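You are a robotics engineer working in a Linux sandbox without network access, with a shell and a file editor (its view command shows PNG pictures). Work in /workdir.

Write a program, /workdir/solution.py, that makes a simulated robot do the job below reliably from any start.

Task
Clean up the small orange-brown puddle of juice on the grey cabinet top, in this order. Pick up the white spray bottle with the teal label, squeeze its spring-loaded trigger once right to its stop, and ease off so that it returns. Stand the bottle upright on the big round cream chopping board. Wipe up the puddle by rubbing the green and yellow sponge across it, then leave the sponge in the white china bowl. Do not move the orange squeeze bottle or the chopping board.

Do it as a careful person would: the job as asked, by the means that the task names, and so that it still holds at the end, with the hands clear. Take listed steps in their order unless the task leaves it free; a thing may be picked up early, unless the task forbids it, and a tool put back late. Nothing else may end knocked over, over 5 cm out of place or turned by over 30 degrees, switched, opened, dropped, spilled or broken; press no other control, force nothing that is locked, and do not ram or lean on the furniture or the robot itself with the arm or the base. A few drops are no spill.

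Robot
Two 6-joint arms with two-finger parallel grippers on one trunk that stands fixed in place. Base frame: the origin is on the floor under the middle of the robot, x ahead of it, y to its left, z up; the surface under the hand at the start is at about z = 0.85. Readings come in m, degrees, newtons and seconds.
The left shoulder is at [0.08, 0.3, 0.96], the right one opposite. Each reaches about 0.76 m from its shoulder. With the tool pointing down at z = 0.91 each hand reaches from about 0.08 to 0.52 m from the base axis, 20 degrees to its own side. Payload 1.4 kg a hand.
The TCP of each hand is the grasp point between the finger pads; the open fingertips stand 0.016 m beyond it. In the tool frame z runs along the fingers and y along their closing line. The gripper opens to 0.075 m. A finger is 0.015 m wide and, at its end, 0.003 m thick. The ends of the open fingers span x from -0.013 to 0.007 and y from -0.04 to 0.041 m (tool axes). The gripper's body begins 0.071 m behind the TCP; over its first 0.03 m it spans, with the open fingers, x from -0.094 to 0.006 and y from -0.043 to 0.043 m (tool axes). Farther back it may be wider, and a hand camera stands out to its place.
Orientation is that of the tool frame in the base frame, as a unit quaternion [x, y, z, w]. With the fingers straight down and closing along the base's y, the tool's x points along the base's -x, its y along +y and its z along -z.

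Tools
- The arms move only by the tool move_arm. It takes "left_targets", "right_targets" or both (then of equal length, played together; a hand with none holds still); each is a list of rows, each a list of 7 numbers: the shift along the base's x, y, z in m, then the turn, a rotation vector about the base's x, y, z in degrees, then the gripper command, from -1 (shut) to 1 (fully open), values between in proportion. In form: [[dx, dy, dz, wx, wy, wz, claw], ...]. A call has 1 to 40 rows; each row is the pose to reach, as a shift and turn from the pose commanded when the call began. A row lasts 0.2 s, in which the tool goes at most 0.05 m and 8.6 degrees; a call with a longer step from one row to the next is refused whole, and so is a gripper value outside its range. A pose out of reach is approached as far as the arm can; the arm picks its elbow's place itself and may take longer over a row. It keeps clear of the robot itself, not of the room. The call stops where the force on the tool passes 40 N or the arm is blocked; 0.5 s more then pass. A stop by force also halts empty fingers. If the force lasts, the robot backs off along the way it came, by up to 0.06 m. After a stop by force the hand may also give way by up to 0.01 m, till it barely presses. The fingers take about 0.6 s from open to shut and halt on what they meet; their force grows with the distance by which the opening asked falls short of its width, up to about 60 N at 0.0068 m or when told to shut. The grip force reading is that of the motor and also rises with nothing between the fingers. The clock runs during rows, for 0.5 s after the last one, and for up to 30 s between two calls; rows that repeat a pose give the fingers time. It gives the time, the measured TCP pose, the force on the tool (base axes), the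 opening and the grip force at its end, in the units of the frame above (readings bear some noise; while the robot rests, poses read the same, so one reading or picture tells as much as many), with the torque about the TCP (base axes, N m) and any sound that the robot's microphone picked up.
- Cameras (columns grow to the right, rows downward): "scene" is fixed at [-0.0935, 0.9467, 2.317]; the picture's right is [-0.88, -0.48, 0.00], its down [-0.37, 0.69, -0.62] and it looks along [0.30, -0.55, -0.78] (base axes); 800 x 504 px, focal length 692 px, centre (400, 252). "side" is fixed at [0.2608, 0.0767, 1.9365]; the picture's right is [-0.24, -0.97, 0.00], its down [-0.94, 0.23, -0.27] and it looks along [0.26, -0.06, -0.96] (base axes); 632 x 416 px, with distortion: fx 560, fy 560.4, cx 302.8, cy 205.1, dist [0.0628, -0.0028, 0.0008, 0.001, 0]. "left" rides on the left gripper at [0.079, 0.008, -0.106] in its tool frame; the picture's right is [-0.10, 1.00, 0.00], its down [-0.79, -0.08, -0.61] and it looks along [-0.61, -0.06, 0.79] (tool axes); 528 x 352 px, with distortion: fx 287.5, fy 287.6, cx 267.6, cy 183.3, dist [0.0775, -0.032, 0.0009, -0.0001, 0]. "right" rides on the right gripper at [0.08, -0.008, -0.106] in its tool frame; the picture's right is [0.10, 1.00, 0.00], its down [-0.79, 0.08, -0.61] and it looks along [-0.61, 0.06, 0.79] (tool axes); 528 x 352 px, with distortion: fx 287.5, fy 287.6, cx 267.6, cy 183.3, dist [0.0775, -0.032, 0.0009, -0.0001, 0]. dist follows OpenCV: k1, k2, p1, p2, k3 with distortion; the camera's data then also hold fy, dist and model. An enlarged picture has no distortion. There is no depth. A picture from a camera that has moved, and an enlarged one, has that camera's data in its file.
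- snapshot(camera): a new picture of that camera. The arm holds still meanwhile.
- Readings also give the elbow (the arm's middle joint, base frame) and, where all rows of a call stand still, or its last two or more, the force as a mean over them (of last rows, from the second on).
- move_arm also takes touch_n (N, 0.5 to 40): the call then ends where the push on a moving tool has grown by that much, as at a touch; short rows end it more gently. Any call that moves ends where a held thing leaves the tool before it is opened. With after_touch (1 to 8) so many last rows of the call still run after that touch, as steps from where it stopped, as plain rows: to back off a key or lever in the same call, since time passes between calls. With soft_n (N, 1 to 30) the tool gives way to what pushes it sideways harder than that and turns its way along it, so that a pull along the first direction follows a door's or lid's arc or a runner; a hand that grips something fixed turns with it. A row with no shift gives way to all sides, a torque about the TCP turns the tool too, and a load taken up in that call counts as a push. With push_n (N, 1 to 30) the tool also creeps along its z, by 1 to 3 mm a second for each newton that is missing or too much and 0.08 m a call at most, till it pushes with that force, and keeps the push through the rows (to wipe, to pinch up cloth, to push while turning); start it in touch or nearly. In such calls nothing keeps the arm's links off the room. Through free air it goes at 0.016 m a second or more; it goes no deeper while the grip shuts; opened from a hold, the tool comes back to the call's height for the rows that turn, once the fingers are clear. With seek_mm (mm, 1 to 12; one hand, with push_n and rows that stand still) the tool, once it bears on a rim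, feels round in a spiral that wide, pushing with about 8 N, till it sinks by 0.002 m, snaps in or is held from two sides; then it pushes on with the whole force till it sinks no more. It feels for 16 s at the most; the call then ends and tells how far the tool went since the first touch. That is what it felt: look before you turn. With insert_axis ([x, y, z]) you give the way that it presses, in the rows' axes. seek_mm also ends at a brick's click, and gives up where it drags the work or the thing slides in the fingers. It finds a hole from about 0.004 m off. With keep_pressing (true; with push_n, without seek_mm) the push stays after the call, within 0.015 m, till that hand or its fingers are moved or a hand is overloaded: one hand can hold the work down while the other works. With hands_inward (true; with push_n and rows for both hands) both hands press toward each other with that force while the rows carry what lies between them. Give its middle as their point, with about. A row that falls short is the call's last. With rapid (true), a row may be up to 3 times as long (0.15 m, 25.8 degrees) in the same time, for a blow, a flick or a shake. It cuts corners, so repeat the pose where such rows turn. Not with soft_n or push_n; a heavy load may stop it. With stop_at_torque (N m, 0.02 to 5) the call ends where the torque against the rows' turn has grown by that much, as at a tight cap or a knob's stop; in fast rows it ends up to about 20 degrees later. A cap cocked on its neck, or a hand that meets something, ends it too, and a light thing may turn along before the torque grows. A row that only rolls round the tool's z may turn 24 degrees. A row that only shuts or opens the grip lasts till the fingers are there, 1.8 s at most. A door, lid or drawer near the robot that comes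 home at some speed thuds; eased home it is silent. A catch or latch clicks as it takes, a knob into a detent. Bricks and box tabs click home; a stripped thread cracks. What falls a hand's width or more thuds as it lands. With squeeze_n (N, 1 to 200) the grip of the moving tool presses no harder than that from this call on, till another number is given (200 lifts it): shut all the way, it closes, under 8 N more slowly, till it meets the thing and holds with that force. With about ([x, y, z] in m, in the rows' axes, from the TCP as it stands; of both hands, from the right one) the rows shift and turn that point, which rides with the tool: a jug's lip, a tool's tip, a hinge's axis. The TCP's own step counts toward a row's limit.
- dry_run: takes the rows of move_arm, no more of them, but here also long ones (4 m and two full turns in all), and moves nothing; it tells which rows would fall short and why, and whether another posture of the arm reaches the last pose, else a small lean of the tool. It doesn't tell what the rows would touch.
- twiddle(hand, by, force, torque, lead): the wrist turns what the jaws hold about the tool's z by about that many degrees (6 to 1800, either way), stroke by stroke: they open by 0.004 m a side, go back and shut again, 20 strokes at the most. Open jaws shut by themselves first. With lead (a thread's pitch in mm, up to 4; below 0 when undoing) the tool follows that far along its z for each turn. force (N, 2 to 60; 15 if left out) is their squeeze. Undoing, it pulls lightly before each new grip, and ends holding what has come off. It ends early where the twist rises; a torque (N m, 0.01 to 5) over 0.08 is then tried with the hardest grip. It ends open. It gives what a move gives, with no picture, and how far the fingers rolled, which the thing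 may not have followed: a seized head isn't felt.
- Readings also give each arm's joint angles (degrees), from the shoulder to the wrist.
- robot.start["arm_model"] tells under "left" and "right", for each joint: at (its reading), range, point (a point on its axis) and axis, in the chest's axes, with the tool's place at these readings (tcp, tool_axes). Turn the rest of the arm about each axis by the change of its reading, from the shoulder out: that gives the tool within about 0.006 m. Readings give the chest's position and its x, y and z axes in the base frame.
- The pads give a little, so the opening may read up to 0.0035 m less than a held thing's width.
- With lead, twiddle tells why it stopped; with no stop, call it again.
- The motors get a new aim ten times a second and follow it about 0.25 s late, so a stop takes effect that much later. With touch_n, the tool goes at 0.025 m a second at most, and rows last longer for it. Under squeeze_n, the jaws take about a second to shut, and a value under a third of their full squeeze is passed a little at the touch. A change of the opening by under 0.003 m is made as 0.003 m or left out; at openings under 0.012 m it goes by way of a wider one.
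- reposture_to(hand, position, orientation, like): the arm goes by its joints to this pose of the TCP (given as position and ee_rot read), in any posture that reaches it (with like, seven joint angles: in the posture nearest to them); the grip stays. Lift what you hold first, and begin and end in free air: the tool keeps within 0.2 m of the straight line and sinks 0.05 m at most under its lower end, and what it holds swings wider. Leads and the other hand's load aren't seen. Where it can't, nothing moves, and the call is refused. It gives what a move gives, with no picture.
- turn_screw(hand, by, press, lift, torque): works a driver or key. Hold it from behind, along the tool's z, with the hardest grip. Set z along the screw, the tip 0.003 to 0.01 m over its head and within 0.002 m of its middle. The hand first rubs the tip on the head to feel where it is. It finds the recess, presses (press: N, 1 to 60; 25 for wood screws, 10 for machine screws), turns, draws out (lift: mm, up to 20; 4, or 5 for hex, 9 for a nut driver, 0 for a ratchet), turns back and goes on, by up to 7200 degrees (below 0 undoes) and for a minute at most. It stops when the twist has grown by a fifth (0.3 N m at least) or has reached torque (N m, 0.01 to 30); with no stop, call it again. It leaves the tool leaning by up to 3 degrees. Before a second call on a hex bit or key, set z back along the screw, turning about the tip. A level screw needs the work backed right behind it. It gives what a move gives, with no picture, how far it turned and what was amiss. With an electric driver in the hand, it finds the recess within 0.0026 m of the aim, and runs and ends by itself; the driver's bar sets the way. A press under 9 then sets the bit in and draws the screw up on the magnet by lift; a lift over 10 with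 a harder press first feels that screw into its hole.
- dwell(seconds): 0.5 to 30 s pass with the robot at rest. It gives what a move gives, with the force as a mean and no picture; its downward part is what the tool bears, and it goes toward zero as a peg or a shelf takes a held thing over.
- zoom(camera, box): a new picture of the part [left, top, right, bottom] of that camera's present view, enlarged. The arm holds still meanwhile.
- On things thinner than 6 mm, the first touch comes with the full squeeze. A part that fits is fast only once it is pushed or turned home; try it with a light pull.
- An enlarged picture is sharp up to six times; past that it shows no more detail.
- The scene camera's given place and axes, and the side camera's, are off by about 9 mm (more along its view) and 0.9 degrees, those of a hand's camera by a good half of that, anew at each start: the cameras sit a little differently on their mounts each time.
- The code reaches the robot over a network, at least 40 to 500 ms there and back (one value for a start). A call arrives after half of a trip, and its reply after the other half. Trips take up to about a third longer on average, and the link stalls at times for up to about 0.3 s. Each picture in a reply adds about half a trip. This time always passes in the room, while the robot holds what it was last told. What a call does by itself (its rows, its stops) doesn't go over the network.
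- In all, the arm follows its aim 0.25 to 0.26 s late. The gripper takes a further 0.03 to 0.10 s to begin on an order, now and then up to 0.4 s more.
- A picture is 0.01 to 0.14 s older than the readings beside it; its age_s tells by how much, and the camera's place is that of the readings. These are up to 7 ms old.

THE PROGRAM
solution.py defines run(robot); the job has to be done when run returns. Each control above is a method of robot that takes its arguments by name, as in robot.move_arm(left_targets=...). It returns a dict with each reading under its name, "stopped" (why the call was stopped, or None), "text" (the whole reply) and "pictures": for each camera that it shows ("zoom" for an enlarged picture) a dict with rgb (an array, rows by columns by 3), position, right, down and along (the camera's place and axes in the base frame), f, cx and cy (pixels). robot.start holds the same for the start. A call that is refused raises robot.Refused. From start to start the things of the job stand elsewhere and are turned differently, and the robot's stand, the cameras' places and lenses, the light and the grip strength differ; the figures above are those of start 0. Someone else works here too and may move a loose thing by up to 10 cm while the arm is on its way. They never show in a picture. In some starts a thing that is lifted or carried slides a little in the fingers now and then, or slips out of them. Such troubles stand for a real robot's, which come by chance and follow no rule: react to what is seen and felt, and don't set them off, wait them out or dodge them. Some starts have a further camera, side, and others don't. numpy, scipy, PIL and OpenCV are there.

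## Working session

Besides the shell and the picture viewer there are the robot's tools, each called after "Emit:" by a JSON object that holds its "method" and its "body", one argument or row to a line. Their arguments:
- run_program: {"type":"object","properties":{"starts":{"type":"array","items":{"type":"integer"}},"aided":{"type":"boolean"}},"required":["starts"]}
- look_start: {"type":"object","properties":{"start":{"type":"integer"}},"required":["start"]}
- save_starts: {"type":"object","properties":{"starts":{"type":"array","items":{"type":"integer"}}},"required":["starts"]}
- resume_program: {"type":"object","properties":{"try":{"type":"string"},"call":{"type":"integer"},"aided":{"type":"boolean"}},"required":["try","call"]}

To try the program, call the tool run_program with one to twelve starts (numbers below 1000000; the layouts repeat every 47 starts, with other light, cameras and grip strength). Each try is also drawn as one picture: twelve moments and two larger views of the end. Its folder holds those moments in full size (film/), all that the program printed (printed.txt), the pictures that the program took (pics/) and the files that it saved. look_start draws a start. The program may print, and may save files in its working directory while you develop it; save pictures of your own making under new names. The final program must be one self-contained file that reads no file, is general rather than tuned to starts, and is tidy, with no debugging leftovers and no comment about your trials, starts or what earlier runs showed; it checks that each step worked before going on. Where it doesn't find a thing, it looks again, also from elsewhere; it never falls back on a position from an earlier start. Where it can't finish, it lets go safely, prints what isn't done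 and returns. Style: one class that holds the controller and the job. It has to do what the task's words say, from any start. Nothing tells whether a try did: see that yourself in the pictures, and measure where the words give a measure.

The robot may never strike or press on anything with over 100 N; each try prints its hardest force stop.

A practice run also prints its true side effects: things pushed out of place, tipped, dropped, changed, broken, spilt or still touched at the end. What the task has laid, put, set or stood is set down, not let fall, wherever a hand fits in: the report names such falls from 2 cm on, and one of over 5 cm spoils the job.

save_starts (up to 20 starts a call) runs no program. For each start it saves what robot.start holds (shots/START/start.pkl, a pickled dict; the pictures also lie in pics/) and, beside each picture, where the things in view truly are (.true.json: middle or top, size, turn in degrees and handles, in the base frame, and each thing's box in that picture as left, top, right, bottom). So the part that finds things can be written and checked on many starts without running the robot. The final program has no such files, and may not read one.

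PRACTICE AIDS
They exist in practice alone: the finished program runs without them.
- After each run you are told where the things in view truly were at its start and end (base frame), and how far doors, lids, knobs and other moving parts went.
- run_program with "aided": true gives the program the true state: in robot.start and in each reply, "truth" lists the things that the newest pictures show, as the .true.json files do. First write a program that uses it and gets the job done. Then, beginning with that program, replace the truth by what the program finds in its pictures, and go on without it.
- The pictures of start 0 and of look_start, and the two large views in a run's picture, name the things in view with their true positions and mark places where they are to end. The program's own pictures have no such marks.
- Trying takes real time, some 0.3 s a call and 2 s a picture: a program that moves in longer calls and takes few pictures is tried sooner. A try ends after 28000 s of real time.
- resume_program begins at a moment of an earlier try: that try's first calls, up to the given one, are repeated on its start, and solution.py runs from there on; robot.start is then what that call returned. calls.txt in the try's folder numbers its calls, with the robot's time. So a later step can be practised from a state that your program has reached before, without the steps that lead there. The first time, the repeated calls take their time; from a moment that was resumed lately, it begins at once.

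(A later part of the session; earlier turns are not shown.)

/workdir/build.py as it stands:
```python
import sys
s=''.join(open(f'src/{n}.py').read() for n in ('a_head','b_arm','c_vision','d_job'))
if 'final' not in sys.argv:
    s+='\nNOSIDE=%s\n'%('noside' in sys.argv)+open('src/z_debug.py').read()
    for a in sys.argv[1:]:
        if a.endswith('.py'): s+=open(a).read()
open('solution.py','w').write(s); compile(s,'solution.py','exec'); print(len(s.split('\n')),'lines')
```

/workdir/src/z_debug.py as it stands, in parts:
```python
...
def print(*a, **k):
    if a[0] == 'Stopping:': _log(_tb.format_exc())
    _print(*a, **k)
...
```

Emit:
{"method": "run_program", "body": {
  "starts": [148,166,167,168,169,170,171,172]
}}

```text
start 148: the program ran to its end; ended at 167 s after 94 calls; force stops 0; side effects: none; picture: runs/053_start148/film.png
truly, at the start (base frame, m): spray bottle middle [0.697, -0.142, 0.985], turned -1.0 degrees; spray bottle trigger middle [0.66, -0.141, 1.075], turned to -0.0 degrees (shut 0.0, open 20.0); chopping board middle [0.686, 0.157, 0.858], turned 109.0 degrees; sponge middle [0.542, -0.277, 0.867]; china bowl middle [0.713, -0.328, 0.878], turned -68.0 degrees; chilli squeeze bottle middle [0.568, -0.395, 0.955], turned 19.0 degrees; cabinet drawer middle [0.599, 0.183, 0.688], slid to 0.0 (shut 0.0, open 0.26); sink scraper middle [0.678, 0.446, 0.859], turned -88.0 degrees; freezer door middle [0.387, -0.715, 1.005], turned to 0.0 degrees (shut 0.0, open 110.0); tall cabinet door middle [0.494, -0.221, 0.466], turned to 0.0 degrees (shut 0.0, open 88.0)
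truly, at the end (base frame, m): spray bottle middle [0.641, 0.094, 1.001], turned 34.0 degrees; spray bottle trigger middle [0.61, 0.074, 1.092], turned to -0.0 degrees (shut 0.0, open 20.0); chopping board middle [0.686, 0.157, 0.858], turned 109.0 degrees; sponge middle [0.717, -0.329, 0.877]; china bowl middle [0.713, -0.328, 0.878], turned -68.0 degrees; chilli squeeze bottle middle [0.568, -0.395, 0.955], turned 19.0 degrees; spice jar middle [0.513, -0.528, 1.28], turned -118.0 degrees; spice jar middle [0.565, -0.496, 1.278], turned -115.0 degrees
truly, parts that move: spray bottle trigger turns from 0 (shut) to 20 (open) degrees: -0 at the start, -0 to 20 on the way, -0 at the end; cabinet drawer slides from 0 (shut) to 260 (open) mm: 0 at the start, 0 to 0 on the way, 0 at the end; freezer door turns from 0 (shut) to 110 (open) degrees: 0 at the start, 0 to 0 on the way, 0 at the end; tall cabinet door turns from 0 (shut) to 88 (open) degrees: 0 at the start, 0 to 0 on the way, 0 at the end
The job is done.

start 166: the program ran to its end; ended at 157 s after 83 calls; force stops 0; side effects: none; picture: runs/053_start166/film.png
truly, at the start (base frame, m): spray bottle middle [0.647, -0.064, 0.985], turned 89.0 degrees; spray bottle trigger middle [0.646, -0.101, 1.075], turned to -0.0 degrees (shut 0.0, open 20.0); chopping board middle [0.602, 0.278, 0.858], turned -102.0 degrees; sponge middle [0.478, -0.21, 0.867]; china bowl middle [0.65, -0.223, 0.878], turned 84.0 degrees; chilli squeeze bottle middle [0.463, -0.303, 0.956], turned -16.0 degrees; cabinet drawer middle [0.549, 0.283, 0.688], slid to 0.0 (shut 0.0, open 0.26); sink scraper middle [0.628, 0.546, 0.859], turned -88.0 degrees; freezer door middle [0.337, -0.615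, 1.005], turned to 0.0 degrees (shut 0.0, open 110.0)
truly, at the end (base frame, m): spray bottle middle [0.609, 0.241, 1.001], turned 135.0 degrees; spray bottle trigger middle [0.635, 0.215, 1.091], turned to -0.0 degrees (shut 0.0, open 20.0); chopping board middle [0.602, 0.278, 0.858], turned -102.0 degrees; sponge middle [0.646, -0.221, 0.877]; china bowl middle [0.65, -0.223, 0.878], turned 84.0 degrees; chilli squeeze bottle middle [0.463, -0.303, 0.956], turned -16.0 degrees; spice jar middle [0.463, -0.428, 1.28], turned -118.0 degrees; spice jar middle [0.515, -0.396, 1.278], turned -115.0 degrees; spice jar lid middle [0.463, -0.428, 1.327], turned -118.0 degrees; spice jar middle [0.442, -0.49, 1.278], turned -132.0 degrees; spice jar lid middle [0.515, -0.396, 1.323], turned -115.0 degrees; spice jar lid middle [0.442, -0.49, 1.323], turned -132.0 degrees; freezer door middle [0.337, -0.615, 1.005], turned to 0.0 degrees (shut 0.0, open 110.0); spice jar middle [0.522, -0.472, 1.28], turned -120.0 degrees; spice jar middle [0.57, -0.433, 1.284], turned -110.0 degrees; spice jar lid middle [0.522, -0.472, 1.327], turned -120.0 degrees
truly, parts that move: spray bottle trigger turns from 0 (shut) to 20 (open) degrees: -0 at the start, -0 to 20 on the way, -0 at the end; cabinet drawer slides from 0 (shut) to 260 (open) mm: 0 at the start, 0 to 0 on the way, 0 at the end; freezer door turns from 0 (shut) to 110 (open) degrees: 0 at the start, 0 to 0 on the way, 0 at the end; tall cabinet door turns from 0 (shut) to 88 (open) degrees: 0 at the start, 0 to 0 on the way, 0 at the end
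The job is done.

start 167: the program ran to its end; ended at 139 s after 85 calls; force stops 0; side effects: none; picture: runs/053_start167/film.png
truly, at the start (base frame, m): spray bottle middle [0.632, -0.057, 0.985], turned -134.0 degrees; spray bottle trigger middle [0.657, -0.031, 1.075], turned to -0.0 degrees (shut 0.0, open 20.0); chopping board middle [0.643, 0.228, 0.858], turned 176.0 degrees; sponge middle [0.479, -0.198, 0.867]; china bowl middle [0.722, -0.281, 0.878], turned 59.0 degrees; chilli squeeze bottle middle [0.492, -0.315, 0.956], turned 46.0 degrees; cabinet drawer middle [0.549, 0.233, 0.688], slid to 0.0 (shut 0.0, open 0.26); sink scraper middle [0.628, 0.496, 0.859], turned -88.0 degrees; freezer door middle [0.337, -0.665, 1.005], turned to 0.0 degrees (shut 0.0, open 110.0)
truly, at the end (base frame, m): spray bottle middle [0.601, 0.171, 1.001], turned -138.0 degrees; spray bottle trigger middle [0.629, 0.196, 1.092], turned to -0.0 degrees (shut 0.0, open 20.0); chopping board middle [0.643, 0.228, 0.858], turned 176.0 degrees; sponge middle [0.725, -0.282, 0.875]; china bowl middle [0.722, -0.281, 0.878], turned 59.0 degrees; chilli squeeze bottle middle [0.492, -0.315, 0.956], turned 46.0 degrees; spice jar middle [0.463, -0.478, 1.28], turned -118.0 degrees; spice jar middle [0.515, -0.446, 1.278], turned -115.0 degrees; spice jar lid middle [0.463, -0.478, 1.327], turned -118.0 degrees; spice jar lid middle [0.515, -0.446, 1.323], turned -115.0 degrees; spice jar middle [0.442, -0.54, 1.278], turned -132.0 degrees; spice jar lid middle [0.442, -0.54, 1.323], turned -132.0 degrees; spice jar middle [0.522, -0.522, 1.28], turned -120.0 degrees; spice jar middle [0.57, -0.483, 1.284], turned -110.0 degrees; freezer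 door middle [0.337, -0.665, 1.005], turned to 0.0 degrees (shut 0.0, open 110.0)
truly, parts that move: spray bottle trigger turns from 0 (shut) to 20 (open) degrees: -0 at the start, -0 to 20 on the way, -0 at the end; cabinet drawer slides from 0 (shut) to 260 (open) mm: 0 at the start, 0 to 0 on the way, 0 at the end; freezer door turns from 0 (shut) to 110 (open) degrees: 0 at the start, 0 to 0 on the way, 0 at the end; tall cabinet door turns from 0 (shut) to 88 (open) degrees: 0 at the start, 0 to 0 on the way, 0 at the end
The job is done.

start 168: the program ran to its end; ended at 138 s after 77 calls; force stops 0; side effects: none; picture: runs/053_start168/film.png
truly, at the start (base frame, m): spray bottle middle [0.654, 0.031, 0.985], turned -3.0 degrees; spray bottle trigger middle [0.617, 0.033, 1.075], turned to -0.0 degrees (shut 0.0, open 20.0); chopping board middle [0.62, 0.255, 0.858], turned -180.0 degrees; sponge middle [0.509, -0.195, 0.866]; china bowl middle [0.684, -0.248, 0.878], turned 13.0 degrees; chilli squeeze bottle middle [0.517, -0.309, 0.955], turned 86.0 degrees; cabinet drawer middle [0.549, 0.233, 0.688], slid to 0.0 (shut 0.0, open 0.26); sink scraper middle [0.628, 0.496, 0.859], turned -88.0 degrees; freezer door middle [0.337, -0.665, 1.005], turned to 0.0 degrees (shut 0.0, open 110.0)
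truly, at the end (base frame, m): spray bottle middle [0.624, 0.234, 1.001], turned -24.0 degrees; spray bottle trigger middle [0.59, 0.248, 1.092], turned to -0.0 degrees (shut 0.0, open 20.0); chopping board middle [0.62, 0.255, 0.858], turned -180.0 degrees; sponge middle [0.684, -0.251, 0.876]; china bowl middle [0.684, -0.248, 0.878], turned 13.0 degrees; chilli squeeze bottle middle [0.517, -0.309, 0.955], turned 86.0 degrees; spice jar middle [0.463, -0.478, 1.28], turned -118.0 degrees; spice jar middle [0.515, -0.446, 1.278], turned -115.0 degrees; spice jar lid middle [0.463, -0.478, 1.327], turned -118.0 degrees; spice jar lid middle [0.515, -0.446, 1.323], turned -115.0 degrees; spice jar middle [0.442, -0.54, 1.278], turned -132.0 degrees; cabinet drawer middle [0.549, 0.233, 0.688], slid to 0.0 (shut 0.0, open 0.26); spice jar middle [0.522, -0.522, 1.28], turned -120.0 degrees; spice jar middle [0.57, -0.483, 1.284], turned -110.0 degrees; freezer door middle [0.337, -0.665, 1.005], turned to 0.0 degrees (shut 0.0, open 110.0); sink scraper middle [0.628, 0.496, 0.859], turned -88.0 degrees
truly, parts that move: spray bottle trigger turns from 0 (shut) to 20 (open) degrees: -0 at the start, -0 to 20 on the way, -0 at the end; cabinet drawer slides from 0 (shut) to 260 (open) mm: 0 at the start, 0 to 0 on the way, 0 at the end; freezer door turns from 0 (shut) to 110 (open) degrees: 0 at the start, 0 to 0 on the way, 0 at the end; sink tap knob turns from 0 (shut) to 120 (open) degrees: 0 at the start, 0 to 0 on the way, 0 at the end; tall cabinet door turns from 0 (shut) to 88 (open) degrees: 0 at the start, 0 to 0 on the way, 0 at the end
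The job is done.

start 169: the program ran to its end; ended at 166 s after 81 calls; force stops 0; side effects: none; picture: runs/053_start169/film.png
truly, at the start (base frame, m): spray bottle middle [0.647, -0.082, 0.985], turned -26.0 degrees; spray bottle trigger middle [0.614, -0.066, 1.075], turned to -0.0 degrees (shut 0.0, open 20.0); chopping board middle [0.606, 0.193, 0.858], turned 0.0 degrees; sponge middle [0.521, -0.247, 0.866]; china bowl middle [0.7, -0.25, 0.878], turned 71.0 degrees; chilli squeeze bottle middle [0.48, -0.36, 0.956], turned 71.0 degrees; cabinet drawer middle [0.549, 0.233, 0.688], slid to 0.0 (shut 0.0, open 0.26); sink scraper middle [0.628, 0.496, 0.859], turned -88.0 degrees; freezer door middle [0.337, -0.665, 1.005], turned to 0.0 degrees (shut 0.0, open 110.0)
truly, at the end (base frame, m): spray bottle middle [0.57, 0.162, 1.001], turned 41.0 degrees; spray bottle trigger middle [0.542, 0.138, 1.092], turned to -0.0 degrees (shut 0.0, open 20.0); chopping board middle [0.606, 0.193, 0.858], turned 0.0 degrees; sponge middle [0.702, -0.252, 0.878]; china bowl middle [0.7, -0.25, 0.878], turned 71.0 degrees; chilli squeeze bottle middle [0.48, -0.36, 0.956], turned 71.0 degrees; spice jar middle [0.463, -0.478, 1.28], turned -118.0 degrees; spice jar middle [0.515, -0.446, 1.278], turned -115.0 degrees; spice jar lid middle [0.463, -0.478, 1.327], turned -118.0 degrees; spice jar lid middle [0.515, -0.446, 1.323], turned -115.0 degrees; spice jar middle [0.442, -0.54, 1.278], turned -132.0 degrees; spice jar lid middle [0.442, -0.54, 1.323], turned -132.0 degrees; spice jar middle [0.522, -0.522, 1.28], turned -120.0 degrees; cabinet drawer middle [0.549, 0.233, 0.688], slid to 0.0 (shut 0.0, open 0.26); freezer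 door middle [0.337, -0.665, 1.005], turned to 0.0 degrees (shut 0.0, open 110.0); spice jar middle [0.57, -0.483, 1.284], turned -110.0 degrees
truly, parts that move: spray bottle trigger turns from 0 (shut) to 20 (open) degrees: -0 at the start, -0 to 20 on the way, -0 at the end; cabinet drawer slides from 0 (shut) to 260 (open) mm: 0 at the start, 0 to 0 on the way, 0 at the end; freezer door turns from 0 (shut) to 110 (open) degrees: 0 at the start, 0 to 0 on the way, 0 at the end; tall cabinet door turns from 0 (shut) to 88 (open) degrees: 0 at the start, 0 to 0 on the way, 0 at the end
The job is done.

start 170: the program ran to its end; ended at 163 s after 87 calls; force stops 0; side effects: none; picture: runs/053_start170/film.png
truly, at the start (base frame, m): spray bottle middle [0.639, -0.121, 0.985], turned 70.0 degrees; spray bottle trigger middle [0.627, -0.156, 1.075], turned to -0.0 degrees (shut 0.0, open 20.0); chopping board middle [0.566, 0.187, 0.858], turned 91.0 degrees; sponge middle [0.492, -0.274, 0.867]; china bowl middle [0.735, -0.329, 0.878], turned -175.0 degrees; chilli squeeze bottle middle [0.53, -0.405, 0.955], turned 95.0 degrees; cabinet drawer middle [0.549, 0.183, 0.688], slid to 0.0 (shut 0.0, open 0.26); sink scraper middle [0.628, 0.446, 0.859], turned -88.0 degrees; dish soap bottle middle [0.782, 0.482, 0.957], turned -40.0 degrees; tall cabinet door middle [0.444, -0.221, 0.466], turned to 0.0 degrees (shut 0.0, open 88.0); freezer door middle [0.337, -0.715, 1.005], turned to 0.0 degrees (shut 0.0, open 110.0)
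truly, at the end (base frame, m): spray bottle middle [0.552, 0.181, 1.001], turned 47.0 degrees; spray bottle trigger middle [0.527, 0.154, 1.092], turned to -0.0 degrees (shut 0.0, open 20.0); chopping board middle [0.566, 0.187, 0.858], turned 91.0 degrees; sponge middle [0.739, -0.332, 0.877]; china bowl middle [0.735, -0.329, 0.878], turned -175.0 degrees; chilli squeeze bottle middle [0.53, -0.405, 0.955], turned 95.0 degrees; spice jar middle [0.463, -0.528, 1.28], turned -118.0 degrees; spice jar middle [0.515, -0.496, 1.278], turned -115.0 degrees; sink scraper middle [0.628, 0.446, 0.859], turned -88.0 degrees; spice jar lid middle [0.463, -0.528, 1.327], turned -118.0 degrees; spice jar lid middle [0.515, -0.496, 1.323], turned -115.0 degrees; cabinet drawer middle [0.549, 0.183, 0.688], slid to 0.0 (shut 0.0, open 0.26); spice jar middle [0.442, -0.59, 1.278], turned -132.0 degrees
truly, parts that move: spray bottle trigger turns from 0 (shut) to 20 (open) degrees: -0 at the start, -0 to 20 on the way, -0 at the end; cabinet drawer slides from 0 (shut) to 260 (open) mm: 0 at the start, 0 to 0 on the way, 0 at the end; tall cabinet door turns from 0 (shut) to 88 (open) degrees: 0 at the start, 0 to 0 on the way, 0 at the end; freezer door turns from 0 (shut) to 110 (open) degrees: 0 at the start, 0 to 0 on the way, 0 at the end; sink tap knob turns from 0 (shut) to 120 (open) degrees: 0 at the start, 0 to 0 on the way, 0 at the end
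The job is done.

start 171: the program ran to its end; ended at 138 s after 77 calls; force stops 0; side effects: none; picture: runs/053_start171/film.png
truly, at the start (base frame, m): spray bottle middle [0.58, -0.114, 0.985], turned -178.0 degrees; spray bottle trigger middle [0.617, -0.112, 1.075], turned to -0.0 degrees (shut 0.0, open 20.0); chopping board middle [0.637, 0.135, 0.858], turned 179.0 degrees; sponge middle [0.504, -0.244, 0.866]; china bowl middle [0.655, -0.281, 0.878], turned -87.0 degrees; chilli squeeze bottle middle [0.497, -0.362, 0.955], turned 106.0 degrees; cabinet drawer middle [0.499, 0.183, 0.688], slid to 0.0 (shut 0.0, open 0.26); sink scraper middle [0.578, 0.446, 0.859], turned -88.0 degrees; dish soap bottle middle [0.732, 0.482, 0.957], turned -40.0 degrees; freezer door middle [0.287, -0.715, 1.005], turned to 0.0 degrees (shut 0.0, open 110.0); tall cabinet door middle [0.394, -0.221, 0.466], turned to 0.0 degrees (shut 0.0, open 88.0); sink colander middle [0.525, 0.722, 0.818], turned -90.0 degrees
truly, at the end (base frame, m): spray bottle middle [0.611, 0.085, 1.001], turned -147.0 degrees; spray bottle trigger middle [0.641, 0.106, 1.092], turned to -0.0 degrees (shut 0.0, open 20.0); chopping board middle [0.637, 0.135, 0.858], turned 179.0 degrees; sponge middle [0.655, -0.28, 0.877]; china bowl middle [0.655, -0.281, 0.878], turned -87.0 degrees; chilli squeeze bottle middle [0.497, -0.362, 0.955], turned 106.0 degrees; spice jar middle [0.465, -0.496, 1.278], turned -115.0 degrees; spice jar middle [0.413, -0.528, 1.28], turned -118.0 degrees; spice jar lid middle [0.465, -0.496, 1.323], turned -115.0 degrees; sink scraper middle [0.578, 0.446, 0.859], turned -88.0 degrees; spice jar lid middle [0.413, -0.528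, 1.327], turned -118.0 degrees; spice jar middle [0.392, -0.59, 1.278], turned -132.0 degrees; cabinet drawer middle [0.499, 0.183, 0.688], slid to 0.0 (shut 0.0, open 0.26); spice jar middle [0.52, -0.533, 1.284], turned -110.0 degrees; spice jar middle [0.472, -0.572, 1.28], turned -120.0 degrees
truly, parts that move: spray bottle trigger turns from 0 (shut) to 20 (open) degrees: -0 at the start, -0 to 20 on the way, -0 at the end; cabinet drawer slides from 0 (shut) to 260 (open) mm: 0 at the start, 0 to 0 on the way, 0 at the end; freezer door turns from 0 (shut) to 110 (open) degrees: 0 at the start, 0 to 0 on the way, 0 at the end; tall cabinet door turns from 0 (shut) to 88 (open) degrees: 0 at the start, 0 to 0 on the way, 0 at the end; sink tap knob turns from 0 (shut) to 120 (open) degrees: 0 at the start, 0 to 0 on the way, 0 at the end
The job is done.

start 172: the program ran to its end; ended at 148 s after 82 calls; force stops 0; side effects: none; picture: runs/053_start172/film.png
truly, at the start (base frame, m): spray bottle middle [0.593, -0.062, 0.985], turned -177.0 degrees; spray bottle trigger middle [0.63, -0.06, 1.075], turned to -0.0 degrees (shut 0.0, open 20.0); chopping board middle [0.562, 0.177, 0.858], turned 5.0 degrees; sponge middle [0.422, -0.219, 0.867]; china bowl middle [0.678, -0.233, 0.878], turned -96.0 degrees; chilli squeeze bottle middle [0.513, -0.332, 0.955], turned -54.0 degrees; cabinet drawer middle [0.499, 0.233, 0.688], slid to 0.0 (shut 0.0, open 0.26); sink scraper middle [0.578, 0.496, 0.859], turned -88.0 degrees; freezer door middle [0.287, -0.665, 1.005], turned to 0.0 degrees (shut 0.0, open 110.0); tall cabinet door middle [0.394, -0.171, 0.466], turned to 0.0 degrees (shut 0.0, open 88.0); spice jar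 middle [0.413, -0.478, 1.28], turned -118.0 degrees
truly, at the end (base frame, m): spray bottle middle [0.545, 0.161, 1.001], turned -139.0 degrees; spray bottle trigger middle [0.573, 0.186, 1.092], turned to -0.0 degrees (shut 0.0, open 20.0); chopping board middle [0.562, 0.177, 0.858], turned 5.0 degrees; sponge middle [0.683, -0.237, 0.878]; china bowl middle [0.678, -0.233, 0.878], turned -96.0 degrees; chilli squeeze bottle middle [0.513, -0.332, 0.955], turned -54.0 degrees; spice jar middle [0.465, -0.446, 1.278], turned -115.0 degrees; spice jar middle [0.413, -0.478, 1.28], turned -118.0 degrees; spice jar lid middle [0.465, -0.446, 1.323], turned -115.0 degrees; spice jar lid middle [0.413, -0.478, 1.327], turned -118.0 degrees; spice jar middle [0.392, -0.54, 1.278], turned -132.0 degrees; spice jar middle [0.52, -0.483, 1.284], turned -110.0 degrees; spice jar middle [0.472, -0.522, 1.28], turned -120.0 degrees; cabinet drawer middle [0.499, 0.233, 0.688], slid to 0.0 (shut 0.0, open 0.26); spice jar lid middle [0.392, -0.54, 1.323], turned -132.0 degrees; sink scraper middle [0.578, 0.496, 0.859], turned -88.0 degrees
truly, parts that move: spray bottle trigger turns from 0 (shut) to 20 (open) degrees: -0 at the start, -0 to 20 on the way, -0 at the end; cabinet drawer slides from 0 (shut) to 260 (open) mm: 0 at the start, 0 to 0 on the way, 0 at the end; freezer door turns from 0 (shut) to 110 (open) degrees: 0 at the start, 0 to 0 on the way, 0 at the end; tall cabinet door turns from 0 (shut) to 88 (open) degrees: 0 at the start, 0 to 0 on the way, 0 at the end
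The job is done.
```

```bash
cd /workdir; grep -c "leant\|blocked" runs/053_*/log.txt | tr '\n' ' '; python build.py final && cp solution.py old/final_054.py && cp -r src old/src_054 && awk 'length>120{print FNR": "length}' solution.py; grep -n "open(\|_log\|NOSIDE\|truth" solution.py; python - <<'EOF'
import ast,re
s=open('/workdir/solution.py').read(); t=ast.parse(s)
names=[n.name for n in ast.walk(t) if isinstance(n,(ast.FunctionDef,ast.ClassDef))]+[x.id for n in t.body if isinstance(n,ast.Assign) for x in ast.walk(n.targets[0]) if isinstance(x,ast.Name)]
print('unused:',[n for n in names if len(re.findall(r'\b'+n+r'\b',s))<2], 'classes:',sum(isinstance(n,ast.ClassDef) for n in ast.walk(t)))
EOF
```

```text
runs/053_start148/log.txt:0 runs/053_start166/log.txt:0 runs/053_start167/log.txt:0 runs/053_start168/log.txt:0 runs/053_start169/log.txt:0 runs/053_start170/log.txt:0 runs/053_start171/log.txt:0 runs/053_start172/log.txt:0 1603 lines
unused: ['run', '__init__'] classes: 1
```

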